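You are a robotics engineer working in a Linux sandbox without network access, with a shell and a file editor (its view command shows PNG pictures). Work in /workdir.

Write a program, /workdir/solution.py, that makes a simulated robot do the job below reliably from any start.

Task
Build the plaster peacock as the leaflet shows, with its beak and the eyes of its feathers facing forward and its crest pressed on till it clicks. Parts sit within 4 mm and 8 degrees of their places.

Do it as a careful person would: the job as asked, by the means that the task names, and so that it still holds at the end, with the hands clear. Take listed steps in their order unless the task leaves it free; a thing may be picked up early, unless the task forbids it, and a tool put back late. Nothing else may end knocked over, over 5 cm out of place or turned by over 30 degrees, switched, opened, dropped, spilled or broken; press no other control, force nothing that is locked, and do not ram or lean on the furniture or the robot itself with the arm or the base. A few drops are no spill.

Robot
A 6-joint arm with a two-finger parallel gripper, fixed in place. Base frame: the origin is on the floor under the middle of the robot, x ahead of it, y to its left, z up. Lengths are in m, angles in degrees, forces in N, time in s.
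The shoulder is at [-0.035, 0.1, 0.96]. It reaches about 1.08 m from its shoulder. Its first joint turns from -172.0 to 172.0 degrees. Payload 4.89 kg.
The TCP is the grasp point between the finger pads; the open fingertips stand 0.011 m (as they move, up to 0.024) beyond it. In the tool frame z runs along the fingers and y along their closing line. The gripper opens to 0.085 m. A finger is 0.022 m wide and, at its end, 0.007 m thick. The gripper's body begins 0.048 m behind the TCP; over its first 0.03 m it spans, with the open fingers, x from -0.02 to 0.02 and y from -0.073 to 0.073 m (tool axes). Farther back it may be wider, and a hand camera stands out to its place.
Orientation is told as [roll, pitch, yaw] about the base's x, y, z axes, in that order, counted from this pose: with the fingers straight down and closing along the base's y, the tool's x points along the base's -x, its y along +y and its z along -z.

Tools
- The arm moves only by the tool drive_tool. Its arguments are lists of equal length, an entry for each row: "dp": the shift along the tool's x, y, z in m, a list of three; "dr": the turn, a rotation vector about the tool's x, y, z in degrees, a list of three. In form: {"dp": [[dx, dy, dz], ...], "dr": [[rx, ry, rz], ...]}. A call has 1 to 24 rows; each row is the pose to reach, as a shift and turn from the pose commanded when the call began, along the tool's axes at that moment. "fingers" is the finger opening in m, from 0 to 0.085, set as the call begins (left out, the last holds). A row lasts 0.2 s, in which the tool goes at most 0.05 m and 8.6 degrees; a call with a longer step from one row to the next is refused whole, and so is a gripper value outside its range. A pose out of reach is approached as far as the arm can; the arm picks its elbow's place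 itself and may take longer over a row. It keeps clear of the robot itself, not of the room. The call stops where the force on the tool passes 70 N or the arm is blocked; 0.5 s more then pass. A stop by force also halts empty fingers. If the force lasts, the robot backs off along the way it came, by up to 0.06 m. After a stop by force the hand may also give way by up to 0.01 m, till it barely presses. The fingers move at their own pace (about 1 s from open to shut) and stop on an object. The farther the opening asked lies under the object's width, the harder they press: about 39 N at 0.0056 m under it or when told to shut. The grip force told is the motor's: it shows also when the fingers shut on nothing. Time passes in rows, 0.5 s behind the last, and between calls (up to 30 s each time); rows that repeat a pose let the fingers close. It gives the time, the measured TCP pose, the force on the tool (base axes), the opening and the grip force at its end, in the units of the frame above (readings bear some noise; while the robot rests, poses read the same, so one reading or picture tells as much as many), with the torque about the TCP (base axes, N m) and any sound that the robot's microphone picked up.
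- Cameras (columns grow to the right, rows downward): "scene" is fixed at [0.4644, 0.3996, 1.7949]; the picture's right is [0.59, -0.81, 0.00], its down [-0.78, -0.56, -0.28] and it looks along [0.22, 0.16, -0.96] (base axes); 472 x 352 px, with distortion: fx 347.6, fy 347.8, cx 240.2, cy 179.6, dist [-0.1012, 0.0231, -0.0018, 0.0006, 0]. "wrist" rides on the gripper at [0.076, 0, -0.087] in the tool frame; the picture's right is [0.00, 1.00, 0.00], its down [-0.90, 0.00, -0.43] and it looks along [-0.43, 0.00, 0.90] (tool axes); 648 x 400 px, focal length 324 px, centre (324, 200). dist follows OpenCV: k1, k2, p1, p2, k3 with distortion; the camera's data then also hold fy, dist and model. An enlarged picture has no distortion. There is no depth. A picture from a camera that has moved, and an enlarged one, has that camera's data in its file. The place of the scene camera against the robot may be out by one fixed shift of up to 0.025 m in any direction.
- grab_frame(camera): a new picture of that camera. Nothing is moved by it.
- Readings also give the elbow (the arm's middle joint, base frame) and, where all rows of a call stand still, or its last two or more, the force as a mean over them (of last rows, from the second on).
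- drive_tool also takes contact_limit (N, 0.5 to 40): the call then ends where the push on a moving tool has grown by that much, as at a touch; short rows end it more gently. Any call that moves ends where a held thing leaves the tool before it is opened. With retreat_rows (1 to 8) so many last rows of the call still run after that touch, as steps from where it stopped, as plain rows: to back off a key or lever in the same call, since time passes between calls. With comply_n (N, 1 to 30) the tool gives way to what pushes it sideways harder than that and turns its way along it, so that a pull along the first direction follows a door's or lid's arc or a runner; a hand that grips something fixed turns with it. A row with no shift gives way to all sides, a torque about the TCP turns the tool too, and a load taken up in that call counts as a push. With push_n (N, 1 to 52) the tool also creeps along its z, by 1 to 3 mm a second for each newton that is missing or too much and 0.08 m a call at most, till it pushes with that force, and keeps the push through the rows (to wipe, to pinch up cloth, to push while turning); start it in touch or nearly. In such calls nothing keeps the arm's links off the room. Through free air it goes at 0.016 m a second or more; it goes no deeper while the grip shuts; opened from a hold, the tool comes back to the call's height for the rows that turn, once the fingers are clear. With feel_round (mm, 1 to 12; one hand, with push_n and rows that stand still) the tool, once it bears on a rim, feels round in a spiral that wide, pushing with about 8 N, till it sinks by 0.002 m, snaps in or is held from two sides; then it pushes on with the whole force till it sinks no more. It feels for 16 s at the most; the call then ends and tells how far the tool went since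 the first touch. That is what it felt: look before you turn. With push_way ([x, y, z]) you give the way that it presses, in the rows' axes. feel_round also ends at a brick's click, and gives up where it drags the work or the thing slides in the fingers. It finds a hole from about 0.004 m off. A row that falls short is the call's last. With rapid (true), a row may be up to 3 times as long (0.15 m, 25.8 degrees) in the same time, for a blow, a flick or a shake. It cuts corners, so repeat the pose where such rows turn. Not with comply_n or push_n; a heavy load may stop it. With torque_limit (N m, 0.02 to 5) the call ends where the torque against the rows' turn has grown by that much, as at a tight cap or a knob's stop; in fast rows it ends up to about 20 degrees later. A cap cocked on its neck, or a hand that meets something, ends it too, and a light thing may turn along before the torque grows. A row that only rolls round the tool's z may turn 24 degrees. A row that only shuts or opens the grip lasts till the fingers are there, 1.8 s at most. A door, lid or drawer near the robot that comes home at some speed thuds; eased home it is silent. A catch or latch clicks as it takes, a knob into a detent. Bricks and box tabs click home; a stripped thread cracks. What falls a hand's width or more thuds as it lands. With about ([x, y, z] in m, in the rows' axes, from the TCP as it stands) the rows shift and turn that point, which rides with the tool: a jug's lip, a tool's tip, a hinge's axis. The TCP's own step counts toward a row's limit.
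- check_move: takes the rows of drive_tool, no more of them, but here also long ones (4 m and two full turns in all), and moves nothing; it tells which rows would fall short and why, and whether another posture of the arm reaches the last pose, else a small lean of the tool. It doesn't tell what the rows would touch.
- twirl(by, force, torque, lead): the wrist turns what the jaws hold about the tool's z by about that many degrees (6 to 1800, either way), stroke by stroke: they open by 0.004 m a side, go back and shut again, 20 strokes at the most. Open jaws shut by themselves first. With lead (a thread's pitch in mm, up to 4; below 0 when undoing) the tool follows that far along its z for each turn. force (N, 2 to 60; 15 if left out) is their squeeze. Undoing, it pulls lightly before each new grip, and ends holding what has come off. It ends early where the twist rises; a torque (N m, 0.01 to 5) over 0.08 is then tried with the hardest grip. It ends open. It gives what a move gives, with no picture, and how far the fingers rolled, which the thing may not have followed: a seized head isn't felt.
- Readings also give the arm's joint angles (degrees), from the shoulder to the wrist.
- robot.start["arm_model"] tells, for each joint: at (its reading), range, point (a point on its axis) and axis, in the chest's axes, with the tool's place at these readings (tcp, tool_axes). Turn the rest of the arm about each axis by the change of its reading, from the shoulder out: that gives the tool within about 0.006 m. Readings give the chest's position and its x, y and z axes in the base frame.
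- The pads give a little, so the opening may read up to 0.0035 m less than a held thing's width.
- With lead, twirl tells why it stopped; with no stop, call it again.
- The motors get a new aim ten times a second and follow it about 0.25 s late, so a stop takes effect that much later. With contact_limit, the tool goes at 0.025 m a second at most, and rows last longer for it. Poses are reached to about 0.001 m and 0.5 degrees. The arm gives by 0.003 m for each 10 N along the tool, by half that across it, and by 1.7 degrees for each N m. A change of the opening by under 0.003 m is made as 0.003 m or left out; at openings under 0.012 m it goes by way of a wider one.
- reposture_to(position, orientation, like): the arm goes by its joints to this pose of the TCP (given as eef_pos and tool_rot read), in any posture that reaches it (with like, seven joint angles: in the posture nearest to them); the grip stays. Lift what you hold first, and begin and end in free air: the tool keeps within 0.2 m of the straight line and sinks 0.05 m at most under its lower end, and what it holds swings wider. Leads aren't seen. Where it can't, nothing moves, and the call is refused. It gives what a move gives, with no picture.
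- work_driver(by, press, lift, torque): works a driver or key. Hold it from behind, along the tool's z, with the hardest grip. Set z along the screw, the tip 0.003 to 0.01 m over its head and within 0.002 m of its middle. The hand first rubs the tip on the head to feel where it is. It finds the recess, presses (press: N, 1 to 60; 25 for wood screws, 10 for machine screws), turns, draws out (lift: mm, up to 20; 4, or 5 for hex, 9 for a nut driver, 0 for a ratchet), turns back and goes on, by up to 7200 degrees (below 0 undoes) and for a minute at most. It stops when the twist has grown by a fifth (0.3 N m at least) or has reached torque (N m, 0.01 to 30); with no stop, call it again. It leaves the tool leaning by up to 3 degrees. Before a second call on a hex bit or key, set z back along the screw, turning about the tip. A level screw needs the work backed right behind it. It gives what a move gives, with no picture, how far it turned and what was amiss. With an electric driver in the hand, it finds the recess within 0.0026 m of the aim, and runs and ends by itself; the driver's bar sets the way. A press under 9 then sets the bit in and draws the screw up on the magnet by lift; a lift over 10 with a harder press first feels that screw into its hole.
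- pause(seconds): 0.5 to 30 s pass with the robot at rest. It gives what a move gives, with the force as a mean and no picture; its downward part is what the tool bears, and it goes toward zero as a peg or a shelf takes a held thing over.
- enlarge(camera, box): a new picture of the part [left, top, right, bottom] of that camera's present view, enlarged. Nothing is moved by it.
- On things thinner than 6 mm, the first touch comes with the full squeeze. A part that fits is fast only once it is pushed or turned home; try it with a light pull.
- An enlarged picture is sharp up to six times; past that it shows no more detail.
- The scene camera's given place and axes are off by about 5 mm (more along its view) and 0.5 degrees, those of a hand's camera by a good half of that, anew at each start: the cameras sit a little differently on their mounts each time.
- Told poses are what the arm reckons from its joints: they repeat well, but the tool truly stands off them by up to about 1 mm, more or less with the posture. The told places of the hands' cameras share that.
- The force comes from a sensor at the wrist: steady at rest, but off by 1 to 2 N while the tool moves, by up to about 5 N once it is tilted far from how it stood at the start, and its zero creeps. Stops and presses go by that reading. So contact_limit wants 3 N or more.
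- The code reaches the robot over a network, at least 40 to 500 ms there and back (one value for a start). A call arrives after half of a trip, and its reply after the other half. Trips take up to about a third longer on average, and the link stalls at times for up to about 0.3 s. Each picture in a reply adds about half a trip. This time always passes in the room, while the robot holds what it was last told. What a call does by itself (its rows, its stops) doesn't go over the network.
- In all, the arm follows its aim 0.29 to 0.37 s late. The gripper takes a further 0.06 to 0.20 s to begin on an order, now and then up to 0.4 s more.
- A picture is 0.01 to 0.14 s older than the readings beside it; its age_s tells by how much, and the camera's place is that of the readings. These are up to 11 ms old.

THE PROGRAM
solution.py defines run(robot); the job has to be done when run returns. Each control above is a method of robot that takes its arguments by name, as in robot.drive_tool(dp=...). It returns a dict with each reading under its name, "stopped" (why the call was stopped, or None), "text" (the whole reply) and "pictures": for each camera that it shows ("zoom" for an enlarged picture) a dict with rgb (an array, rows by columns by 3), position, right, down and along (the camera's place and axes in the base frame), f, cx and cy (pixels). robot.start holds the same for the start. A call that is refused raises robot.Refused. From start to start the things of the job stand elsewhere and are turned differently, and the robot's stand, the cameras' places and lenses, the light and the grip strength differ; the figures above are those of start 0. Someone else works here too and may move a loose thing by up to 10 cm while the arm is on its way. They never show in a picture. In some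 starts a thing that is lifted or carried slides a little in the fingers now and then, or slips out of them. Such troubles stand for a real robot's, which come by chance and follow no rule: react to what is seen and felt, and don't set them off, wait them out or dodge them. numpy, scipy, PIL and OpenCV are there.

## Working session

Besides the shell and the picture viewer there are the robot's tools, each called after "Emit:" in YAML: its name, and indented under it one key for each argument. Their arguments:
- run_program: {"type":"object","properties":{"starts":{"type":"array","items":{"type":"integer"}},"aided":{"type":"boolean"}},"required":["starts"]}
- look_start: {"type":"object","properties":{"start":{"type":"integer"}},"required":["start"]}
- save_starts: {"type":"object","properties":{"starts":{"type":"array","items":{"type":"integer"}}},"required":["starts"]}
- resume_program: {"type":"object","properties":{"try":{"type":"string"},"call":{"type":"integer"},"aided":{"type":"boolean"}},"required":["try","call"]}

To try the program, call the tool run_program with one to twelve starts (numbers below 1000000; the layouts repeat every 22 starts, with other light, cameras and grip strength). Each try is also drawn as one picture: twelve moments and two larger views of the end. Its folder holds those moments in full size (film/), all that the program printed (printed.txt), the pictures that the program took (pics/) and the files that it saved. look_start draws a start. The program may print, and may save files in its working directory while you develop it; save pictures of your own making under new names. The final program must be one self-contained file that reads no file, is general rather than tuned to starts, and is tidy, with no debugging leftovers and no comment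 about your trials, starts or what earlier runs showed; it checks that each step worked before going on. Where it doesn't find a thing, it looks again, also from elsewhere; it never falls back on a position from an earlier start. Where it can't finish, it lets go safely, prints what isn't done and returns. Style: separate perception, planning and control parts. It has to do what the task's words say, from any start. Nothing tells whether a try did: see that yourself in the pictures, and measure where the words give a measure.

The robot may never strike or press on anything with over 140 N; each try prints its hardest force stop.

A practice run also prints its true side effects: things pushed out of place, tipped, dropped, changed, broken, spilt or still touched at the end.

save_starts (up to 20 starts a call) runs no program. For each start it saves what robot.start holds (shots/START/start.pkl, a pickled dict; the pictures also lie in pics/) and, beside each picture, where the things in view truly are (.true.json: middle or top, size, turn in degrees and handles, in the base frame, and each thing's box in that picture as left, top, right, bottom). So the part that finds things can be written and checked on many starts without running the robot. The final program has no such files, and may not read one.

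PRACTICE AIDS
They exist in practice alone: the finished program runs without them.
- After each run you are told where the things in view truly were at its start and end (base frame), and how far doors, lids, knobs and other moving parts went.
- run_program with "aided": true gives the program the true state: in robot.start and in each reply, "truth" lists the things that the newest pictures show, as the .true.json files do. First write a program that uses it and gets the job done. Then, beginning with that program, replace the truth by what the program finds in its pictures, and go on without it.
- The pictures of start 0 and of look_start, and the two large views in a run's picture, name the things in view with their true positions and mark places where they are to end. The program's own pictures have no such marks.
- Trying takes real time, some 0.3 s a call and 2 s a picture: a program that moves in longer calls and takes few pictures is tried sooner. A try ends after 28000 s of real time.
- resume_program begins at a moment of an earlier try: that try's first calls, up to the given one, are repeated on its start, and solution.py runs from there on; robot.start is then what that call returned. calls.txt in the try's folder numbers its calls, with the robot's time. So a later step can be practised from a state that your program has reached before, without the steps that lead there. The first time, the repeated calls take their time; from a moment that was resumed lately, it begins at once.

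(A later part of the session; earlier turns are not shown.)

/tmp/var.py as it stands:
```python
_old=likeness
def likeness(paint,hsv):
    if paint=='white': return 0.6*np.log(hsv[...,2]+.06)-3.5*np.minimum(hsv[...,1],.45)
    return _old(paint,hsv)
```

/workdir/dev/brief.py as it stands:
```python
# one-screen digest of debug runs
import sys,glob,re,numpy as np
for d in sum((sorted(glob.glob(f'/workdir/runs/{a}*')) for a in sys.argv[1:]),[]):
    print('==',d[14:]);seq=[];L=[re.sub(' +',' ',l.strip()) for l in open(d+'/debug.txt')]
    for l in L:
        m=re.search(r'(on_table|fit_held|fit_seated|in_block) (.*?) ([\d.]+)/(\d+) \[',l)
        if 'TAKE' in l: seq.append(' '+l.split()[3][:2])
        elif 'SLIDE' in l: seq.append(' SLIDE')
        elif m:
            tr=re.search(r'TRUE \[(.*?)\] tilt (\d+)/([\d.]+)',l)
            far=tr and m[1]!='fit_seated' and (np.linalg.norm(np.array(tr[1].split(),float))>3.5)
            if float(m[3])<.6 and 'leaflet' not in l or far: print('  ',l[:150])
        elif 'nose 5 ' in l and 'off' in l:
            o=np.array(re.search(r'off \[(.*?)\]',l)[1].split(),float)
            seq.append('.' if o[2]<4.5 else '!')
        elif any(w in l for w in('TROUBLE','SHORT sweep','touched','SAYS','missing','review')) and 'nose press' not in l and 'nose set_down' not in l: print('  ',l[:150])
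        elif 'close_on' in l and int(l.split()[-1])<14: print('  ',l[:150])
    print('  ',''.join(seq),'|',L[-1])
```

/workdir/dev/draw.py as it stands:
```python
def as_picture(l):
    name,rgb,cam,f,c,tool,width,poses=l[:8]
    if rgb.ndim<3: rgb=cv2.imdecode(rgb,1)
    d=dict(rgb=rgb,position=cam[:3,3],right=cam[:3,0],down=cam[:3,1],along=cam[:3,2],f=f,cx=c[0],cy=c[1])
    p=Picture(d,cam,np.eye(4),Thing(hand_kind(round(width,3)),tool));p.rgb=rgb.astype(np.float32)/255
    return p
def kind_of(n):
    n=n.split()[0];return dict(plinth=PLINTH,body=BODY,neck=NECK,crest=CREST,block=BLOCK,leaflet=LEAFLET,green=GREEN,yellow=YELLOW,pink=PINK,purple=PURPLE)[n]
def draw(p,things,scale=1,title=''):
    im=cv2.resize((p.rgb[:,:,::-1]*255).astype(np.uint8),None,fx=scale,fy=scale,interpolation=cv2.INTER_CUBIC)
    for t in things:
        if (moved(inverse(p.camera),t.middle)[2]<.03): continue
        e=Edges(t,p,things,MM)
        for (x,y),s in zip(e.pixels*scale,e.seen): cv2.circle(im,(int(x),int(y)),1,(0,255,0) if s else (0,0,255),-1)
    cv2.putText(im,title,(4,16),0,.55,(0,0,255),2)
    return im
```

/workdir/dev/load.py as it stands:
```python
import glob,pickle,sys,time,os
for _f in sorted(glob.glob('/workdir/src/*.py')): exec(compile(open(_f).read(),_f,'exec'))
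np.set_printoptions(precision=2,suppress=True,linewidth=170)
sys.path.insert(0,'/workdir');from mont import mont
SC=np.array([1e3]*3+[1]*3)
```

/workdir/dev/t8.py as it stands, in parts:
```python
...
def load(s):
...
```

```bash
cd /workdir; python dev/brief.py 033 | cut -c1-170
```

```text
== 033_start223
   72 c34 missing [] blocks 2 corr [-0.2 1.6 1.2 -0.4 0. 0.2]
   893 c250 #[83] fit_held body 0.56/130 [ 0.5 -0.8 0.5 0. -1. -1.3] TRUE [-0.5 2. -1.3] tilt 0/1.4
   905 c251 SAYS ['stopped in row 11: the held thing left the tool; the commanded pose is now the measured one']
   905 c251 TROUBLE the arm was held up: stopped in row 11: the held thing left the tool; the commanded pose is now the measured one
   905 c251 TROUBLE the body has slipped out of the fingers
   918 c256 #[84, 85] on_table plinth 0.51/292 [ 0.2 -0. -0. -0.1 -0.2 0.6] TRUE [ 0.3 0.3 -0.4] tilt 0/0.2
   1022 c288 missing [] blocks 2 corr [-0.2 1.6 1.2 -0.4 0. 0.2]
   1025 c288 TROUBLE there is no way to bring the body to its place
   1043 c292 #[106, 107] on_table plinth 0.48/284 [ 0.3 0. 0.1 -0. -0.1 0.8] TRUE [-0.1 0.3 -0.5] tilt 0/0.1
   1080 c302 #[111, 112] on_table plinth 0.16/346 [ -0.6 -14.1 0.2 0.3 0.2 2.4] TRUE [-0.6 14.6 -0.7] tilt 0/0.4
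   1080 c302 TROUBLE the plinth's place is unclear
   1091 c306 #[113, 114] on_table plinth 0.18/359 [ -0.2 -14.5 0.2 0.3 0.1 6.2] TRUE [ 0.1 15. -0.8] tilt 0/0.3
   1124 c316 #[118, 119] on_table plinth 0.49/294 [-1.6 -0.4 -0.1 -0.1 -0.2 3. ] TRUE [ 0.7 0.1 -0.3] tilt 0/0.2
   1200 c339 missing [] blocks 2 corr [-0.2 1.6 1.2 -0.4 0. 0.2]
   1203 c339 TROUBLE there is no way to bring the body to its place
   1217 c343 #[136, 137] on_table plinth 0.51/281 [-0. -0.5 0.2 -0. -0.2 0.3] TRUE [ 0.3 0.8 -0.6] tilt 0/0.2
   1250 c353 #[141, 142] on_table plinth 0.45/304 [-0.1 -1.8 -0.1 -0. -0.1 5.5] TRUE [-0.1 0.4 -0.4] tilt 0/0.1
   1313 c373 missing [] blocks 2 corr [-0.2 1.6 1.2 -0.4 0. 0.2]
   1316 c373 TROUBLE there is no way to bring the body to its place
    gr. gr. ye. ye. pi. pi. pu. bo | 1325 c374 END
== 033_start224
   79 c35 missing [] blocks 2 corr [ 1.6 -1.3 -1.7 0.2 -0.3 -0.1]
   342 c100 #[40] fit_held green feather 0.72/76 [-4.9 -0.2 0. -0.1 2.6 0.1] TRUE [ 2.5 0.1 -7.7] tilt 4/2.9
   351 c102 #[41] fit_held green feather 0.67/76 [-0.2 -0.1 -0. -0. 0.1 -0.1] TRUE [ 3.1 -0.5 -7.3] tilt 1/0.4
   390 c111 review green feather [ 1.7 -1.2 0.2 -0.2 0.1 1.8] TRUE [-0.1 1. -0.7] tilt 0/0.2
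   458 c129 #[48] fit_held green feather 0.91/112 [ 3.7 -0.1 0.6 -0. -1.9 0. ] TRUE [ 2.8 0.1 -3.6] tilt 57/58.0
   467 c131 #[49] fit_held green feather 0.96/112 [ 0.1 -0. 0. 0. -0. -0.1] TRUE [ 2.8 -0.2 -3.3] tilt 59/60.0
   481 c135 #[50] fit_held green feather 0.93/112 [-0.4 -0.1 -0. -0.1 0.2 -0.1] TRUE [ 2.6 0.5 -3.3] tilt 59/60.0
   705 c194 #[67] fit_held yellow feather 0.90/82 [ 3.2 -0.1 0.3 -0. -1.7 0.3] TRUE [ 2.3 -0.6 -3.1] tilt 39/38.0
   1171 c310 #[103] fit_held body 0.53/135 [ 0.4 -0.6 0.4 0.4 -1.3 0.6] TRUE [-0. 2.5 -3. ] tilt 0/2.2
   1224 c317 #[105] fit_held body 0.76/135 [-0.3 -1.4 -0.5 -4. -0.1 -0.2] TRUE [ 0.5 3.2 -2.5] tilt 5/4.2
   1546 c390 SAYS ['heard: snap']
    SLIDE gr. gr! gr!. ye. ye. pi. pi. pu. bo. ne. cr. | 1574 c397 END
== 033_start225
   76 c35 missing [] blocks 2 corr [ 2.1 -1.8 -0.8 -0. 0.2 0. ]
   1556 c388 SAYS ['heard: snap']
    SLIDE gr. gr. ye. ye. pi. pi. pu. bo bo. ne. cr. | 1594 c396 END
== 033_start226
   60 c34 missing [] blocks 2 corr [ 1. 2.6 -2.4 0.2 -0.3 0.1]
   691 c193 #[72] fit_held pink feather 0.91/65 [-1.7 0.1 -0. 0. 0.9 -0. ] TRUE [ 1.7 0.1 -3.7] tilt 22/21.2
   698 c195 #[73] fit_held pink feather 0.91/65 [-0.3 -0. -0. 0. 0.2 -0.1] TRUE [ 1.7 1.1 -3.4] tilt 21/19.9
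   783 c217 #[79] fit_held purple feather 0.88/57 [13.2 -0. 0.9 0.3 -7.7 -0.4] TRUE [-4.4 0.1 0.3] tilt 0/7.6
   805 c222 #[82] fit_held purple feather 0.86/57 [-0. -0.2 -0. -0.2 0. 0.1] TRUE [-5. 0.3 -3. ] tilt 10/0.5
   812 c224 #[83] fit_held purple feather 0.88/58 [-0. -0.1 0. -0. 0. 0.1] TRUE [-5.5 0.3 -3.4] tilt 9/0.2
   825 c228 #[84] fit_held purple feather 0.96/57 [-2.8 0.2 0.1 0.1 1.4 0.1] TRUE [-4.4 0. -1.2] tilt 9/0.9
   840 c232 #[85] fit_held purple feather 0.97/58 [-0.1 0.4 0. 0.2 0.1 0.1] TRUE [-4.1 0.1 -1.1] tilt 8/0.5
   856 c236 #[86] fit_held purple feather 0.96/57 [-0.2 0.1 0. 0. 0.1 0. ] TRUE [-4. -0.4 -0.4] tilt 8/0.2
   874 c240 #[87] fit_held purple feather 0.98/58 [ 0. -0.1 -0. -0. -0. -0. ] TRUE [-3.7 0.2 -0.8] tilt 8/0.3
   889 c244 #[88] fit_held purple feather 0.96/57 [ 0.1 -0.1 -0. -0. -0.1 -0.1] TRUE [-4.1 -0.2 -0.2] tilt 8/0.4
   903 c248 #[89] fit_held purple feather 0.93/59 [-0. 0. -0. 0. 0. -0.] TRUE [-3.9 -0.2 -0.5] tilt 8/0.2
   918 c252 #[90] fit_held purple feather 0.96/57 [ 0. 0.1 -0. 0.1 -0. 0.1] TRUE [-4.7 0. -0. ] tilt 8/0.2
   935 c256 #[91] fit_held purple feather 0.98/58 [-0.2 0. 0. 0. 0.1 0. ] TRUE [-3.9 -0.2 -1.5] tilt 8/0.2
   950 c260 #[92] fit_held purple feather 0.89/57 [ 0. 0.1 0. 0.1 -0. -0. ] TRUE [-3.5 0. -0.4] tilt 8/0.1
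   963 c263 TROUBLE the purple feather does not find its seat
   1066 c282 missing [] blocks 2 corr [ 1. 2.6 -2.4 0.2 -0.3 0.1]
   1104 c288 #[105] fit_held purple feather 0.91/33 [ -3.3 -0.4 -11.5 -0.1 0. -0.2] TRUE [-5.9 0. 3.2] tilt 9/0.2
   1117 c292 #[108] fit_held purple feather 0.97/35 [-2.4 0.2 0.1 0.1 1.1 -0. ] TRUE [-4.2 0.2 2.6] tilt 10/1.9
   1125 c294 #[109] fit_held purple feather 0.94/35 [-1.2 0.1 0. 0. 0.5 0.1] TRUE [-4. 0.1 2.6] tilt 8/0.7
   1593 c402 SAYS ['heard: snap']
    gr. gr. ye. ye. pi. pi. pu!!!!!!!!!!!. bo. ne. cr. | 1619 c409 END
== 033_start229
   59 c34 missing [] blocks 2 corr [-2.7 3.4 0.1 -0.1 -0.2 0. ]
   599 c165 review yellow feather [-0.4 -0.3 0.1 0.1 -0.2 -2.1] TRUE [-0.5 1. 0. ] tilt 0/0.2
   645 c180 #[61] fit_held yellow feather 0.92/62 [-4. -0. 0.4 -0.1 2.1 -0. ] TRUE [-2.3 0.8 -3. ] tilt 37/37.7
   651 c182 #[62] fit_held yellow feather 0.97/63 [-1.2 0.1 0.1 -0. 0.7 0. ] TRUE [-2.1 0.7 -3.3] tilt 39/39.4
   878 c236 #[77] fit_held pink feather 0.81/75 [ 0.2 -0.1 0. -0. -0.1 0. ] TRUE [ 1.4 0.7 -4.6] tilt 20/19.8
   885 c238 #[78] fit_held pink feather 0.79/75 [ 0. 0. 0. 0. -0. 0.1] TRUE [ 1.5 0.5 -4.3] tilt 20/20.0
   1056 c278 #[88, 89] on_table plinth 0.59/164 [ 0. 0.3 -0.3 -0.1 0. 0.1] TRUE [-1.1 0.1 0.4] tilt 0/0.1
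   1472 c368 SAYS ['heard: snap']
    SLIDE gr. gr. ye. ye. ye. pi. pi! pu. bo. ne. cr. | 1507 c375 END
== 033_start230
   64 c35 missing [] blocks 2 corr [-0.8 0.5 -1.1 0. 0.2 0. ]
   314 c99 #[39] fit_held green feather 0.94/81 [-2.6 0.1 -0.1 0. 1.3 0.2] TRUE [ 1.7 -0.5 -3.4] tilt 1/1.6
   359 c109 review green feather [ 1.9 -2.8 -0. 0.6 0.4 -0.4] TRUE [ 0.5 -0.1 0.8] tilt 2/0.8
   787 c217 #[75] fit_held pink feather 0.78/83 [ 2.4 0. -0.1 0. -1.3 -0. ] TRUE [-1.6 -0.4 -6.5] tilt 21/21.3
   794 c219 #[76] fit_held pink feather 0.83/83 [-0.1 -0. 0. -0. 0. 0. ] TRUE [-1.3 0.1 -5.5] tilt 19/20.0
   1538 c389 SAYS ['heard: snap']
    SLIDE gr! gr. gr. ye. ye. pi!. pi. pu. bo. ne. cr. | 1566 c396 END
== 033_start231
   61 c35 missing [] blocks 2 corr [ 0.1 0.7 4.1 0.1 -0.4 -0.1]
   1002 c275 #[87] fit_held body 0.80/124 [ 0.8 0.6 0.7 -0.7 0.7 -0.3] TRUE [-2.1 -2. -2.4] tilt 0/0.5
   1073 c288 #[91] on_table body 0.93/130 [-1.7 -3.7 2.1 0.3 0. -0.3] TRUE [ 1.6 3.8 -1. ] tilt 0/0.3
   1079 c291 #[93] on_table body 0.88/128 [ 0. 0.2 2.2 0.3 -0. -0.1] TRUE [ 1.6 3.6 -1. ] tilt 0/0.3
   1100 c297 #[94] fit_held body 0.96/137 [-0.7 -1.2 -0.1 -0.7 -0.4 0.1] TRUE [ 0.8 4.4 -1.4] tilt 0/0.3
   1126 c302 #[96] fit_held body 0.74/138 [-0. 0.1 -0.1 -0.2 0. -0.1] TRUE [ 1.2 4.1 -1.9] tilt 1/0.7
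   1126 c302 #[95] on_table plinth 0.56/104 [-1.2 -0.7 1. 0.3 0. 0.4] TRUE [ 1.4 0.6 -0.4] tilt 0/0.3
   1139 c304 #[97] fit_held body 0.80/137 [ 0. 0.2 -0. 0.2 0. 0. ] TRUE [ 1.7 4.1 -1.9] tilt 1/0.8
   1496 c387 SAYS ['heard: snap']
   1515 c393 #[122, 123] on_table plinth 0.53/288 [ 0.5 -0.6 0.4 0.1 -0. 0.1] TRUE [-0.4 -0.2 0.2] tilt 0/0.1
    SLIDE gr. gr. ye. ye. pi. pi. pu. bo bo. ne. cr. | 1524 c394 END
== 033_start232
   69 c34 missing [] blocks 2 corr [-1.1 3.1 -2.7 0. 0.1 0.1]
   143 c55 #[25] on_table body 0.59/123 [-1.9 -0.7 0.7 -0.2 -0.2 0.2] TRUE [-0.9 -0.3 -1.2] tilt 0/0.3
   275 c88 #[34] fit_held green feather 0.91/78 [-2.9 -0.3 0.3 -0.2 1.5 0.2] TRUE [ -3.6 0.4 -10.5] tilt 53/58.9
   282 c90 #[35] fit_held green feather 0.88/77 [-0.4 0.1 0. 0. 0.2 0. ] TRUE [ -3.5 0.5 -10.6] tilt 54/59.1
   441 c130 review green feather [-0.2 0. -0.1 4.5 0.1 2. ] TRUE [ 0.3 -0.7 0.4] tilt 5/4.5
   909 c263 SHORT sweep 18 [ 2. -1.2 -2.3 0.1 -0.3 0. ] [36.6 53. 21.6 65.6 72. 63.4]
   1440 c398 SAYS ['heard: snap']
    SLIDE bo gr!. gr. gr. ye. ye. pi. pi. pu. bo. ne. cr. | 1469 c405 END
```

View /workdir/runs/033_start223/film.png

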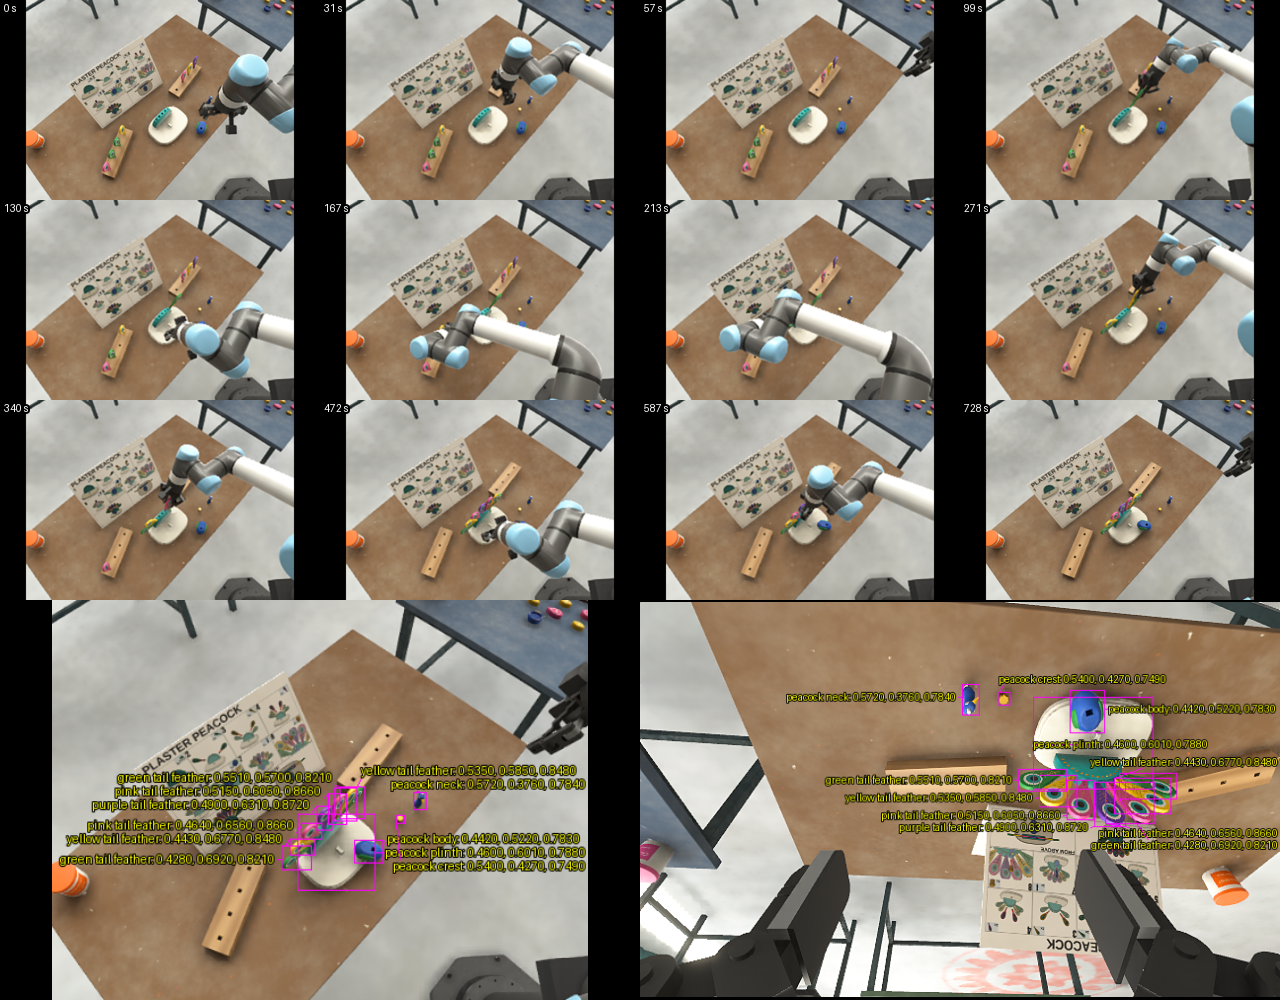

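```bash
cd /workdir; cat dev/show2.py; python dev/show2.py 033_start223:84,85,91,103 && cp m0.png m1.png; python dev/show2.py 033_start226:79,79r,84,84r
```

```text
exec(open('/workdir/dev/load.py').read());exec(open('/workdir/dev/draw.py').read())
ims=[]
for a in sys.argv[1:]:
    d,ii=a.split(':');log=pickle.load(open(glob.glob(f'runs/{d}*/log.pkl')[0] if '_' not in d else f'runs/{d}/log.pkl','rb'))
    for i in ii.split(','):
        raw=i.endswith('r');i=int(i.rstrip('r'))
        ims.append(draw(as_picture(log[i]),[] if raw else [Thing(kind_of(n),p) for n,p in log[i][7]],1,f'{d} {i} {log[i][0]}'))
cv2.imwrite('m0.png',mont(ims,3 if len(ims)!=4 else 2))
```

View /workdir/m1.png

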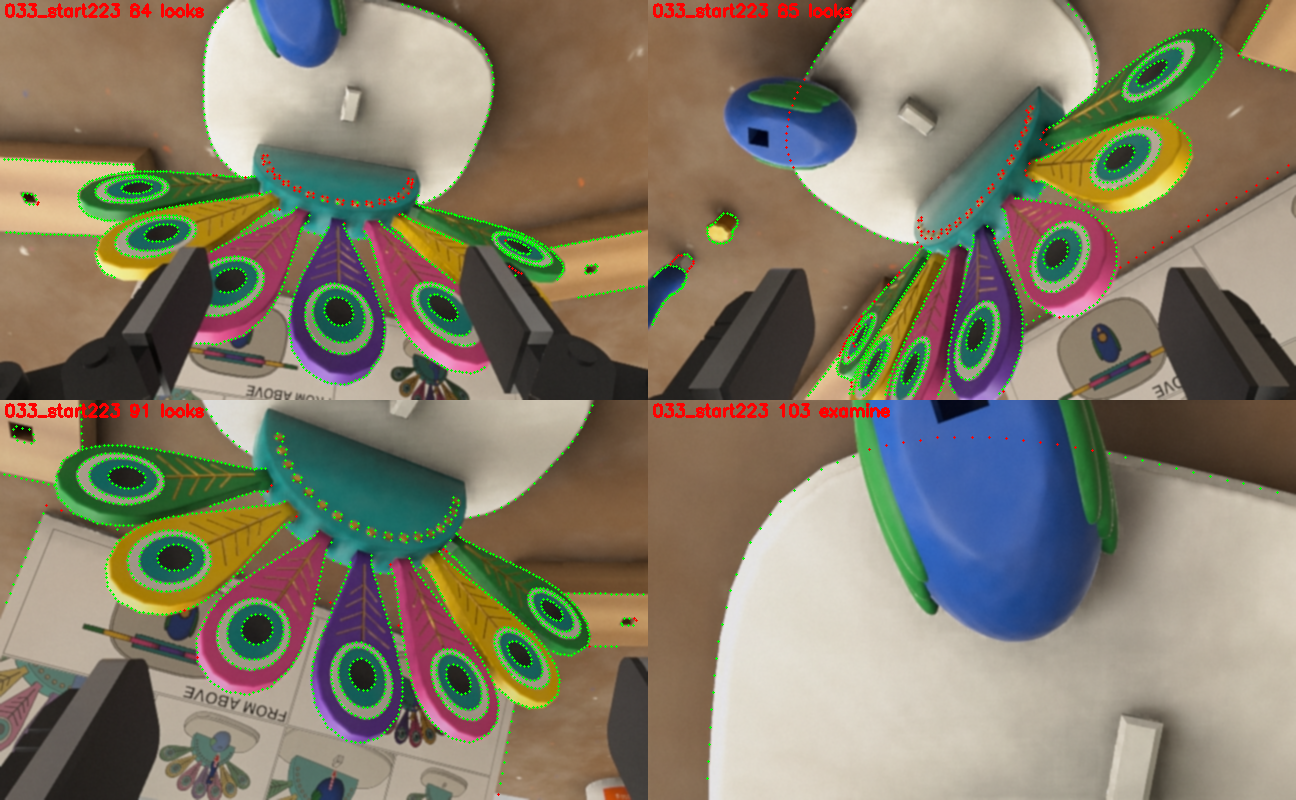

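View /workdir/m0.png

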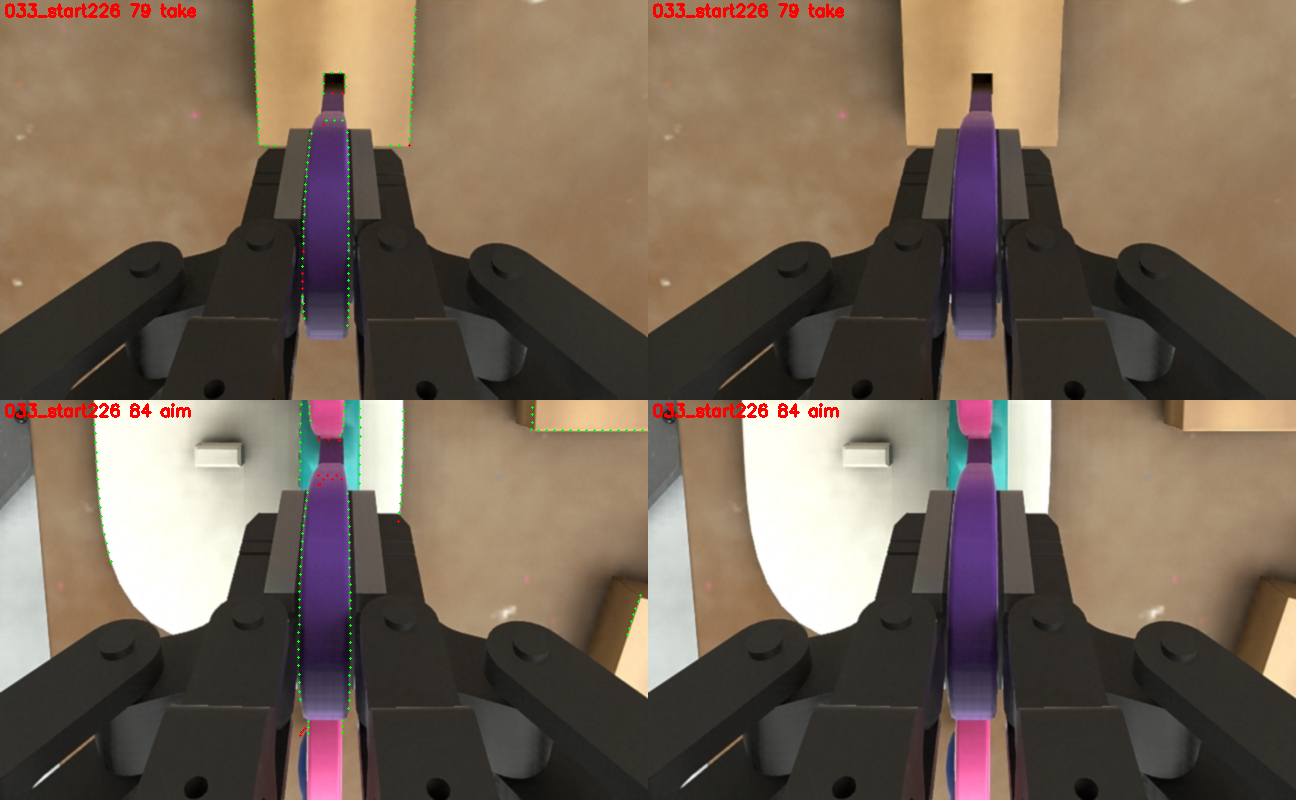

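```bash
cd /workdir; cat src/d1_motion.py; cat dev/t20.py; cat dev/load.py
```

```text
# ============================================================================
# Planning: the arm's joints, clearances and paths
# ============================================================================

SHOULDER = np.array([0.06, 0.0, 0.96])
UPPER_ARM, FOREARM, SIDE_STEP, WRIST, TOOL = 0.425, 0.392, 0.134, 0.1, 0.242
FLANGE = rigid([[-1, 0, 0], [0, 0, 1], [0, 1, 0]])
JOINT_RANGES = np.array([(-165, -90, 16, -60, 25, -171), (165, 107, 150, 265, 155, 171)])
AMPLE = 20 * MM


def joints_for(tool, slack=0.0):
    """The joint angles, elbow up, that put the tool there; None where it is out of reach."""
    wrist = tool[:3, 3] - TOOL * tool[:3, 2] - SHOULDER
    span = math.hypot(wrist[0], wrist[1])
    if span < 1.5 * SIDE_STEP:
        return None
    pan = math.degrees(math.atan2(wrist[1], wrist[0]) - math.asin(SIDE_STEP / span))
    back = turn("z", -pan)[:3, :3]
    axes, wrist = back @ tool[:3, :3], back @ wrist
    pitch, swing = math.atan2(-axes[0, 2], -axes[2, 2]), math.acos(min(max(axes[1, 2], -1), 1))
    out, up = wrist[0] - WRIST * math.cos(pitch), wrist[2] + WRIST * math.sin(pitch)
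    cosine = (out ** 2 + up ** 2 - UPPER_ARM ** 2 - FOREARM ** 2) / (2 * UPPER_ARM * FOREARM)
    if abs(cosine) > 1:
        return None
    elbow = math.acos(cosine)
    lift = math.atan2(out, up) - math.atan2(FOREARM * math.sin(elbow), UPPER_ARM + FOREARM * cosine)
    side = np.array([math.cos(pitch), 0, -math.sin(pitch)]) @ axes
    joints = np.r_[pan, np.degrees([lift, elbow, lift + elbow - pitch, swing, math.atan2(side[1], -side[0])])]
    return joints if ((joints > JOINT_RANGES[0] - slack) & (joints < JOINT_RANGES[1] + slack)).all() else None


def arm_line(joints):
    """Points along the middle of the arm, from the shoulder to the wrist."""
    lift, fore, pitch = np.radians([joints[1], joints[1] + joints[2], joints[1] + joints[2] - joints[3]])
    links = [(0, 0, 0), (UPPER_ARM * np.sin(lift), 0, UPPER_ARM * np.cos(lift)),
             (FOREARM * np.sin(fore), 0, FOREARM * np.cos(fore)), (0, SIDE_STEP, 0),
             (WRIST * np.cos(pitch), 0, -WRIST * np.sin(pitch))]
    return SHOULDER + moved(turn("z", joints[0]), np.cumsum(links, axis=0))


def tool_at(joints):
    return (rigid(position=arm_line(joints)[-1]) @ turn("z", joints[0]) @ turn("y", joints[1] + joints[2] - joints[3])
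            @ turn("x", -joints[4]) @ turn("y", joints[5]) @ FLANGE @ shift(z=TOOL))


def box_distances(points, boxes):
    """From each point to the nearest of the boxes."""
    outside = np.maximum(np.maximum(boxes[0] - points[:, None], points[:, None] - boxes[1]), 0)
    return np.sqrt(np.einsum("ijk,ijk->ij", outside, outside).min(1))


class Room:
    """The table and the things on it, for telling how far the arm keeps off them (AMPLE at most)."""

    CELL = 24 * MM

    def __init__(self, things, level):
        self.level = level
        self.points = np.vstack([[(0, 0, -1)]] + [moved(thing.pose, thing.kind.skin) for thing in things])
        grid = np.floor(self.points / self.CELL)
        _, first, self.cell_of = np.unique(grid @ (1e6, 1e3, 1), return_index=True, return_inverse=True)
        self.cells = (grid[first] + 0.5) * self.CELL

    def tree(self):
        return cKDTree(self.points)

    def over_table(self, tool, opening):
        """The pads may come nearer to the table than the rest of the hand."""
        low, high = hand_boxes(round(opening, 3))
        lowest = np.minimum(low * tool[2, :3], high * tool[2, :3]).sum(1) + tool[2, 3] - self.level
        return min(AMPLE, lowest[2:].min(), 2 * lowest[:2].min() + 2 * MM)

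    def round_hand(self, tool, opening):
        boxes, back = hand_boxes(round(opening, 3)), inverse(tool)
        cells = moved(back, self.cells)
        close = np.linalg.norm(cells - (0.01, 0, -0.08), axis=1) < 0.19
        close[close] = box_distances(cells[close], boxes) < AMPLE + self.CELL * 0.87
        near = moved(back, self.points[close[self.cell_of]])
        return box_distances(near, boxes).min(initial=self.over_table(tool, opening))

    def round_arm(self, tool, joints):
        line = np.r_[arm_line(joints)[1:], moved(tool, [(0, 0, -0.2)])]
        links, offsets = np.diff(line, axis=0), self.cells[:, None] - line[:-1]
        shares = np.clip((offsets * links).sum(2) / (links * links).sum(1), 0, 1)
        nearest = np.linalg.norm(offsets - shares[..., None] * links, axis=2).min()
        return min(nearest - self.CELL / 2, line[:, 2].min() - self.level) - 0.068

    def round_thing(self, kind, pose):
        """Leaves the table out."""
        return min(AMPLE, self.tree.query(moved(pose, kind.skin), distance_upper_bound=AMPLE)[0].min())

    def hides(self, point, eye, margin):
        """Whether something stands in the line of sight to a point on a thing."""
        line = point + np.outer(np.arange(0.025, 0.15, 2 * MM), unit(eye - point))
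        return self.tree.query(line, distance_upper_bound=AMPLE)[0].min() < margin

    def round_robot(self, joints, opening, load=None):
        """`load` is the kind of a held thing and its pose in the tool frame."""
        tool = tool_at(joints)
        free = min(self.round_hand(tool, opening), self.round_arm(tool, joints))
        if load and free > 0:
            kind, pose = load[0], tool @ load[1]
            free = min(free, self.round_thing(kind, pose), moved(pose, kind.points)[:, 2].min() - self.level)
        return free


def joint_rows(start, end, stride):
    """Joint angles on the straight way between two postures; the tool moves `stride` at most from each to the next."""
    tools = [tool_at(joints) for joints in np.linspace(start, end, 7)]
    longest = max(max(far, angle * 0.0054) for far, angle in map(gap, tools, tools[1:]))
    return np.linspace(start, end, int(6.3 * longest / stride) + 2)[1:]


def raised(tool, height):
    """The posture with the tool that much higher, drawn in toward the shoulder as far as need be."""
    inward = unit((SHOULDER - tool[:3, 3]) * (1, 1, 0))
    postures = (joints_for(rigid(position=UP * height + inward * draw) @ tool, 5) for draw in np.arange(0, 0.3, 0.02))
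    return next((joints for joints in postures if joints is not None), None)


def plan_path(room, start, goal, opening, load=None):
    """The postures to pass on the way between two poses of the tool, the goal's last.

    The way keeps well off all things, and an empty hand crosses high, as far as that can be had.
    """
    ends = [joints_for(start, 12), joints_for(goal, 3)]
    if ends[0] is None or ends[1] is None:
        raise NoWay("a pose is out of reach")
    tight = [(tool[:3, 3], room.round_robot(joints, opening, load)) for tool, joints in zip((start, goal), ends)]

    def clear(*postures):
        for joints in (row for a, b in zip(postures, postures[1:]) for row in joint_rows(a, b, 14 * MM)):
            at = tool_at(joints)[:3, 3]
            if at[2] < room.level + floor and min(math.dist(at[:2], end[:2]) for end, _ in tight) > 0.07:
                return False
            need = min(margin, *(0.7 * free + margin * 5 * math.dist(at, end) for end, free in tight)) - MM
            if room.round_robot(joints, opening, load) < need:
                return False
        return True

    def escapes(tool, end):
        for back, height in itertools.product((0, 0.04, 0.09), (0, 0.04, 0.08, 0.13, 0.2, 0.3)):
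            way = [raised(tool @ shift(z=-back), up) for up in sorted({0, height})]
            if all(joints is not None for joints in way) and (not back or margin < AMPLE) and clear(end, *way):
                yield 1.2 * back + height, way

    for margin, floor in ((AMPLE, 0.0 if load else 0.15), (12 * MM, 0.0), (6 * MM, 0.0)):
        if clear(*ends):
            return ends[1:]
        ways = [sorted(escapes(tool, end), key=lambda way: way[0]) for tool, end in zip((start, goal), ends)]
        for (_, out), (_, home) in sorted(itertools.product(*ways), key=lambda pair: pair[0][0] + pair[1][0]):
            if clear(out[-1], home[-1]):
                return [*out, *home[::-1], ends[1]]
        for (_, out), (_, home) in itertools.product(ways[0][-2:], ways[1][-2:]):
            above = [np.r_[way[-1][0], -5, 90, 85, 90, way[-1][5]] for way in (out, home)]
            if clear(out[-1], *above, home[-1]):
                return [*out, *above, *home[::-1], ends[1]]
    raise NoWay("no free path")


def view_pose(target, distance, bearing, tilt, roll=0.0):
    """The tool pose whose camera looks at the target along a bearing, `tilt` degrees from straight down."""
    camera = standing(*target, bearing) @ turn("y", 180 - tilt) @ turn("z", 90 + roll) @ shift(z=-distance)
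    return camera @ inverse(CAMERA)


def around_shoulder(reach, azimuth, height):
    return moved(standing(*SHOULDER[:2], height, azimuth), (reach, 0, 0))


def overviews(azimuth, level):
    """Three high views that cover the table within reach, round a direction from the shoulder."""
    for side in (-1, 0, 1):
        target = around_shoulder(0.9, azimuth + 17 * side, level)
        sight = target - around_shoulder(0.42, azimuth + 30 * side, level + 0.53)
        yield view_pose(target, np.linalg.norm(sight), heading(sight), lean(-unit(sight)))


def close_views(azimuth, level):
    """Steeper views, from other sides, into what the overviews leave hidden."""
    for reach, side, swing in ((0.85, 0, 0), (0.85, 22, -45), (0.85, -22, 45), (0.85, -22, -25), (0.85, 22, 25),
                               (0.62, 35, 0), (0.62, 0, 0), (0.62, -35, 0), (0.8, 0, 70), (0.8, 0, -70)):
        yield view_pose(around_shoulder(reach, azimuth + side, level), 0.42, azimuth + side + swing, 24)


def calibration_views(target):
    """Views of a point from several sides and distances, two of them rolled."""
    azimuth = heading(target - SHOULDER)
    for distance, swing, tilt, roll in ((0.25, 0, 30, 0), (0.3, -60, 35, 0), (0.4, 0, 35, -80), (0.3, 60, 35, 0),
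                                        (0.3, 0, 30, 80), (0.35, -35, 52, 0), (0.35, 35, 52, 0), (0.3, 0, 55, 0)):
        yield view_pose(target, distance, azimuth + swing, tilt, roll)


def face_views(thing, target):
    """Slanting views of a thing's front, then of its back, then steeper ones from its sides."""
    backward = heading(thing.pose[:, 1])
    for swing, tilt, rolls in ((25, 50, [0]), (-25, 50, [0]), (0, 35, [0, 180]), (55, 40, [0, 180]), (-55, 40, [0, 180]),
                               (155, 45, [0]), (-155, 45, [0]), (90, 30, [0]), (-90, 30, [0]), (180, 15, [0])):
        poses = [view_pose(target, 0.3, backward + swing, tilt, roll) for roll in rolls]
        yield next((pose for pose in poses if joints_for(pose) is not None), poses[0])
# replays in-hand fits; prints lateral / axial tip errors
exec(open('/workdir/dev/load.py').read());exec(open('/workdir/dev/draw.py').read())
from multiprocessing import Pool
if os.path.exists('/tmp/var.py') and 'v' in sys.argv: exec(open('/tmp/var.py').read())
def others_of(l,k):
    things=[Thing(kind_of(a),b) for a,b in l[7]]
    t=min((t for t in things if t.kind is k),key=lambda t:np.linalg.norm(t.middle-l[5][:3,3]))
    return [o for o in things if o is not t]
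def one(a):
    run,(n,gi,P)=a;k=kind_of(n);g=grips_of(k)[gi];tool_in=g.tool;out=[]
    for i,l,tp,firm,v in P:
        if abs(v[1])>20 or abs(v[2])>20: break
        p=as_picture(l);t=Thing(k,l[5]@inverse(tool_in))
        if firm: t.pose=t.pose@shift(z=(inverse(t.pose)@tp)[2,3])
        m=fit_held(t,l[5]@g.touch,p,others_of(l,k)+[t],l[0]!="take" and "k" not in sys.argv,firm)
        tool_in=inverse(t.pose)@l[5]
        e=untwist(inverse(tp)@t.pose)*SC
        out.append((i,l[0],firm,m.share,e))
    return run,n,lean(-g.tool[:3,2]),g.touch[2,3]*1e3,out
A=[(f[10:-4],h) for f in sorted(glob.glob('holds/*.pkl')) for h in pickle.load(open(f,'rb'))]
with Pool(2) as Pl: R=Pl.map(one,A,1)
for name in ('feather','body','neck','crest'):
    E=np.array([np.r_[o[4],o[3]] for r in R if name in r[1] for o in r[4] if o[1]=='aim'])
    print(name,len(E),'mean',E.mean(0),'sd',E.std(0),'|x|>2:',(abs(E[:,0])>2).sum(),'|x|>3:',(abs(E[:,0])>3).sum(),'minshare %.2f'%min(o[3] for r in R if name in r[1] for o in r[4]))
for run,n,ang,spot,out in R:
    if 'a' in sys.argv or any(abs(o[4][0])>2.2 and o[1]=='aim' for o in out): print(run,n[:6],'%.0f/%.0f'%(ang,spot),' '.join('%d%s(%.1f %.1f %.0f)'%(o[0],'!'*o[2],o[4][0],o[4][2],o[4][4]) for o in out))
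import glob,pickle,sys,time,os
for _f in sorted(glob.glob('/workdir/src/*.py')): exec(compile(open(_f).read(),_f,'exec'))
np.set_printoptions(precision=2,suppress=True,linewidth=170)
sys.path.insert(0,'/workdir');from mont import mont
SC=np.array([1e3]*3+[1]*3)
```

```bash
cd /workdir; cat src/a_geometry.py; cat dev/res.py; cat dev/t10.py | head -40
```

```text
"""Builds the plaster peacock: feathers from the outside in, then body, neck and crest.

Lengths are in metres and angles in degrees; a pose is a 4 x 4 matrix.
Parts of the program: geometry, the kit, perception, planning, control, the job.
"""
import contextlib
import copy
import functools
import itertools
import math
import re
from collections import namedtuple

import cv2
import numpy as np
from scipy.optimize import least_squares
from scipy.sparse import coo_matrix
from scipy.sparse.csgraph import dijkstra
from scipy.spatial import ConvexHull, cKDTree
from scipy.spatial.transform import Rotation

MM = 0.001
UP = np.array([0.0, 0.0, 1.0])


class Trouble(Exception):
    """A step did not work; the job may try it again."""


class NoWay(Trouble):
    """There is no way to a pose."""


# ============================================================================
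# Geometry
# ============================================================================

def rigid(rotation=None, position=(0, 0, 0)):
    pose = np.eye(4)
    if rotation is not None:
        pose[:3, :3] = rotation
    pose[:3, 3] = position
    return pose


def shift(x=0.0, y=0.0, z=0.0):
    return rigid(position=(x, y, z))


def turn(axis, degrees):
    """A turn about the axis 'x', 'y' or 'z'."""
    i, j = {"x": (1, 2), "y": (2, 0), "z": (0, 1)}[axis]
    c, s = math.cos(math.radians(degrees)), math.sin(math.radians(degrees))
    pose = np.eye(4)
    pose[i, i], pose[i, j], pose[j, i], pose[j, j] = c, -s, s, c
    return pose


def standing(x, y, z, yaw):
    return shift(x, y, z) @ turn("z", yaw)


def twist(step):
    """The pose of a shift step[:3] and a rotation vector step[3:]."""
    return rigid(cv2.Rodrigues(np.radians(np.array(step[3:], float)))[0], step[:3])


def untwist(pose):
    return np.r_[pose[:3, 3], Rotation.from_matrix(pose[:3, :3]).as_rotvec(degrees=True)]


def inverse(pose):
    return rigid(pose[:3, :3].T, -pose[:3, :3].T @ pose[:3, 3])


def moved(pose, points):
    return np.asarray(points) @ pose[:3, :3].T + pose[:3, 3]


def unit(vectors):
    return vectors / np.linalg.norm(vectors, axis=-1, keepdims=True)


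def gap(a, b):
    """Distance and angle between two poses."""
    step = untwist(inverse(a) @ b)
    return np.linalg.norm(step[:3]), np.linalg.norm(step[3:])


def between(a, b, share):
    return a @ twist(untwist(inverse(a) @ b) * share)


def heading(vector):
    return np.degrees(np.arctan2(vector[1], vector[0]))


def lean(vector):
    """Angle of a unit vector from straight up."""
    return np.degrees(np.arccos(np.clip(vector[2], -1, 1)))


def onto(a, b):
    """The shortest turn that takes the direction a to the direction b."""
    return rigid(Rotation.align_vectors([b], [a])[0].as_matrix())


def thinned(points, spacing):
    return points[np.sort(np.unique(np.floor(points / spacing), axis=0, return_index=True)[1])]


def box_corners(low, high):
    return np.array(list(itertools.product(*zip(low, high))), float)


def ring(rx, ry, z, y=0.0, count=24, power=2.0):
    """Points of a level ellipse (or a squarer oval) about the z axis."""
    a = np.linspace(0, 2 * np.pi, count, endpoint=False)
    c, s = np.cos(a), np.sin(a)
    scale = (abs(c) ** power + abs(s) ** power) ** (-1 / power)
    return np.c_[rx * c * scale, y + ry * s * scale, np.full(count, z)]


def ovoid(radii, centre, low, high, count=32):
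    """Points of an ellipsoid that is cut off flat at two heights."""
    ends = np.arcsin(np.clip((np.array([low, high]) - centre[2]) / radii[2], -0.995, 0.995))
    return np.vstack([ring(radii[0] * np.cos(a), radii[1] * np.cos(a), radii[2] * np.sin(a), count=count)
                      for a in np.linspace(*ends, count // 2 - 2)]) + centre


def slab(outline, front, back):
    """An outline in x and z, drawn out along y."""
    return np.array([(x, y, z) for x, z in np.asarray(outline)[:, :2] for y in (front, back)])


class Piece:
    """A convex solid of one paint, given by points in millimetres.

    `traced` says that its outline is looked for in pictures, and `slack` how rough that outline is.
    """

    def __init__(self, paint, points, traced=True, slack=0.0):
        hull = ConvexHull(np.asarray(points) * MM)
        self.paint, self.traced, self.slack = paint, traced, slack
        self.points, self.triangles = hull.points[hull.vertices], hull.points[hull.simplices]
        self.planes = hull.equations[np.unique(hull.equations.round(7), axis=0, return_index=True)[1]]
        self.centre = (self.points.min(0) + self.points.max(0)) / 2
        self.radius = np.linalg.norm(self.points - self.centre, axis=1).max()
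        gaps = abs(self.planes[:, :3] @ self.centre + self.planes[:, 3])
        self.across, self.thickness = self.planes[gaps.argmin(), :3], 2 * gaps.min()
        self.printed = self.thickness < 0.2 * MM

    def surface(self, spacing):
        """Points that lie at most about `spacing` apart all over the solid."""
        a, b, c = self.triangles.transpose(1, 0, 2)
        areas = np.linalg.norm(np.cross(b - a, c - a), axis=1) / 2
        count, chance = int(8 * areas.sum() / spacing ** 2) + 1, np.random.default_rng(0)
        picks = self.triangles[chance.choice(len(areas), count, p=areas / areas.sum())]
        return (picks * chance.dirichlet((1, 1, 1), count)[:, :, None]).sum(1)

    def edge_on(self, eye):
        """Whether it is flat and seen from the side."""
        limit = 0.15 if self.printed else 0.3
        return self.thickness < 0.2 * self.radius and abs(self.across @ unit(eye - self.centre)) < limit

    def ray_depths(self, origin, rays):
        """How far each unit ray runs till it enters the solid; infinite where it misses."""
        depths = np.full(len(rays), np.inf)
        to_centre = self.centre - origin
        near = np.flatnonzero(to_centre @ to_centre - (rays @ to_centre) ** 2 < self.radius ** 2)
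        if len(near):
            rate = rays[near] @ self.planes[:, :3].T
            at = -(self.planes[:, :3] @ origin + self.planes[:, 3]) / np.where(rate == 0, 1e-12, rate)
            enters = np.where(rate < 0, at, -np.inf).max(1)
            leaves = np.where(rate >= 0, at, np.inf).min(1)
            depths[near] = np.where((enters < leaves) & (enters > 0), enters, np.inf)
        return depths
# python dev/res.py RUN CALL [extra files]: builds a solution that goes on from the saved state
import sys,pickle,zlib,base64,os
S=pickle.load(open(f'/workdir/runs/{sys.argv[1]}/states.pkl','rb'))
if len(sys.argv)<3: print(list(S));sys.exit()
c=int(sys.argv[2]);b=base64.b64encode(zlib.compress(pickle.dumps(S[c]))).decode()
open('/tmp/res.py','w').write(f'''
import zlib,base64
_S=_pk.loads(zlib.decompress(base64.b64decode("{b}")));CALLS[0]={c}
_K=dict(plinth=PLINTH,body=BODY,neck=NECK,crest=CREST,block=BLOCK,leaflet=LEAFLET,green=GREEN,yellow=YELLOW,pink=PINK,purple=PURPLE)
@wrap(Job,'__init__')
def _(old,s,robot):
    class R:
        start=dict(robot.start);Refused=robot.Refused
        def __getattr__(_,n): return getattr(robot,n)
    R.start['pictures']=dict(scene=None,wrist=dict(right=[1,0,0],down=[0,1,0],along=[0,0,1],position=[0,0,0]))
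    old(s,R());w=s.world
    things,w.level,us,ol,s.rig.arm.correction,s.rig.arm.mount,s.scout.azimuth,s.site_ready=_S
    w.things=[Thing(_K[n.split()[0]],p) for n,p,_ in things]
    for t,(_,_,q) in zip(w.things,things):
        if q: t.seat=Seat(w.things[q[0]],PLACES[q[1]] if isinstance(q[1],int) else q[1],q[2])
    sh=w.table.usable.shape;w.table.usable,w.table.outline=(np.unpackbits(a)[:sh[0]*sh[1]].reshape(sh)>0 for a in (us,ol))
_first=[1]
@wrap(Job,'take_stock')
def _(old,s):
    if not(_first and _first.pop()): old(s)
''')
os.system('python /workdir/dev/mk.py /workdir/dev/debug.py /tmp/res.py '+' '.join(sys.argv[3:]))
exec(open('/workdir/dev/t8.py').read())
from multiprocessing import Pool
def one(s):
    log,REC,w=load(s);out=[]
    for i,n,point,level,others in REC:
        if n=='plinth': continue
        p=as_picture(log[i]);k=kind_of(n);others=[Thing(kind_of(a),b) for a,b in others]
        t,sc=recognise(k,p,point,level,others)
        near=min(w.all_of(k),key=lambda o:np.linalg.norm(o.middle-t.middle))
        d=np.linalg.norm(near.middle-t.middle);a=0 if k is CREST and t.pose[2,2]>.9 else gap(near.pose,t.pose)[1]
        out.append((s,i,n,sc,d*1e3,a))
    return out
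with Pool(2) as P: R=sum(P.map(one,range(22)),[])
for n in sorted({r[2] for r in R}):
    good=[r for r in R if r[2]==n and r[4]<6 and r[5]<8];bad=[r for r in R if r[2]==n and r not in good]
    print(n,'good',np.sort([r[3] for r in good])[:8],len(good))
    print('    bad',[(r[0],r[1],round(r[3],2),round(r[4]),round(r[5])) for r in sorted(bad,key=lambda r:-r[3]) if r[3]>.5 or r[4]<40][:10])
```

```bash
cd /workdir; cat dev/draw.py dev/t26.py; cat > /tmp/z.py <<'E'
exec(open('/workdir/dev/load.py').read());exec(open('/workdir/dev/draw.py').read())
log=pickle.load(open('runs/033_start223/log.pkl','rb'));T=pickle.load(open('runs/033_start223/truth.pkl','rb'))
print([x for x in (T[103]['things'] if isinstance(T[103],dict) and 'things' in T[103] else T[103])][:3] if not isinstance(T[103],dict) else {k:v for k,v in list(T[103].items())[:1]})
ims=[]
for i,(x,y) in((84,(240,130)),(85,(230,100)),(91,(250,20))):
    im=cv2.imdecode(log[i][1],1)[...,::-1];ims.append(cv2.resize(im[y:y+133,x:x+216],(648,400),interpolation=cv2.INTER_NEAREST))
cv2.imwrite('m0.png',np.hstack(ims))
E
python /tmp/z.py | cut -c1-900
```

```text
def as_picture(l):
    name,rgb,cam,f,c,tool,width,poses=l[:8]
    if rgb.ndim<3: rgb=cv2.imdecode(rgb,1)
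    d=dict(rgb=rgb,position=cam[:3,3],right=cam[:3,0],down=cam[:3,1],along=cam[:3,2],f=f,cx=c[0],cy=c[1])
    p=Picture(d,cam,np.eye(4),Thing(hand_kind(round(width,3)),tool));p.rgb=rgb.astype(np.float32)/255
    return p
def kind_of(n):
    n=n.split()[0];return dict(plinth=PLINTH,body=BODY,neck=NECK,crest=CREST,block=BLOCK,leaflet=LEAFLET,green=GREEN,yellow=YELLOW,pink=PINK,purple=PURPLE)[n]
def draw(p,things,scale=1,title=''):
    im=cv2.resize((p.rgb[:,:,::-1]*255).astype(np.uint8),None,fx=scale,fy=scale,interpolation=cv2.INTER_CUBIC)
    for t in things:
        if (moved(inverse(p.camera),t.middle)[2]<.03): continue
        e=Edges(t,p,things,MM)
        for (x,y),s in zip(e.pixels*scale,e.seen): cv2.circle(im,(int(x),int(y)),1,(0,255,0) if s else (0,0,255),-1)
    cv2.putText(im,title,(4,16),0,.55,(0,0,255),2)
    return im
# replays the plinth fits of debug runs
exec(open('/workdir/dev/load.py').read());exec(open('/workdir/dev/draw.py').read())
from multiprocessing import Pool
if 'v' in sys.argv: exec(open('/tmp/var.py').read())
def one(d):
    log=pickle.load(open(d+'/log.pkl','rb'));TR=pickle.load(open(d+'/truth.pkl','rb'));out=[];rng=np.random.default_rng(0)
    for line in open(d+'/debug.txt'):
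        m=re.search(r'#\[([\d, ]+)\] on_table plinth ([\d.]+)/(\d+)',line)
        if not m: continue
        for i in map(int,m[1].split(',')):
            l=log[i];p=as_picture(l);th=[Thing(kind_of(a),b) for a,b in l[7]];t=next(x for x in th if x.kind is PLINTH)
            x=[x for x in (TR[i] if TR else None) or [] if 'plinth' in x['name']]
            if x and np.linalg.norm(x[0]['centre']-t.middle)>4*MM: continue
            old=t.pose;t.pose=old@standing(*rng.normal(0,.7*MM,2),0,rng.normal(0,.3))
            mm=on_table(t,[p],th,np.array([4,2,1,.6])*MM,1*MM)
            e=Edges(t,p,th,MM);w=e.paints=='white';ms=np.full(len(w),np.nan);ms[e.seen]=e.misses(t.pose)/e.scale*1e3
            out.append((d[5:],i,mm.share,mm.expected,np.linalg.norm((x[0]['centre']-t.middle)[:2])*1e3 if x else np.nan,e.seen[w].mean() if w.any() else np.nan,np.nanmedian(ms[w]) if e.seen[w].any() else np.nan))
    return out
ds=sum((sorted(glob.glob(f'runs/{a}*')) for a in sys.argv[1:] if a!='v'),[])
with Pool(2) as P: RR=P.map(one,ds)
for d,R in zip(ds,RR):
    if R: a=np.array([r[2:] for r in R]);print(d[5:],len(R),'share mean %.2f min %.2f'%(a[:,0].mean(),a[:,0].min()),'err %.2f max %.2f'%(np.nanmean(a[:,2]),np.nanmax(a[:,2])),'white seen %.2f bias %.2f'%(np.nanmean(a[:,3]),np.nanmean(a[:,4])),[r[1] for r in R if r[2]<.6][:8])
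[{'name': 'peacock plinth', 'centre': [0.46, 0.601, 0.788], 'size': [0.211, 0.156, 0.096], 'yaw': -45.0, 'tilt': 0, 'foot_top_z': [0.74, 0.836]}, {'name': 'peacock body', 'centre': [0.442, 0.522, 0.783], 'size': [0.05, 0.074, 0.043], 'yaw': -17.0, 'tilt': 0, 'foot_top_z': [0.762, 0.805]}, {'name': 'peacock neck', 'centre': [0.572, 0.376, 0.784], 'size': [0.021, 0.033, 0.089], 'yaw': -83.0, 'tilt': 0, 'foot_top_z': [0.74, 0.829]}]
```

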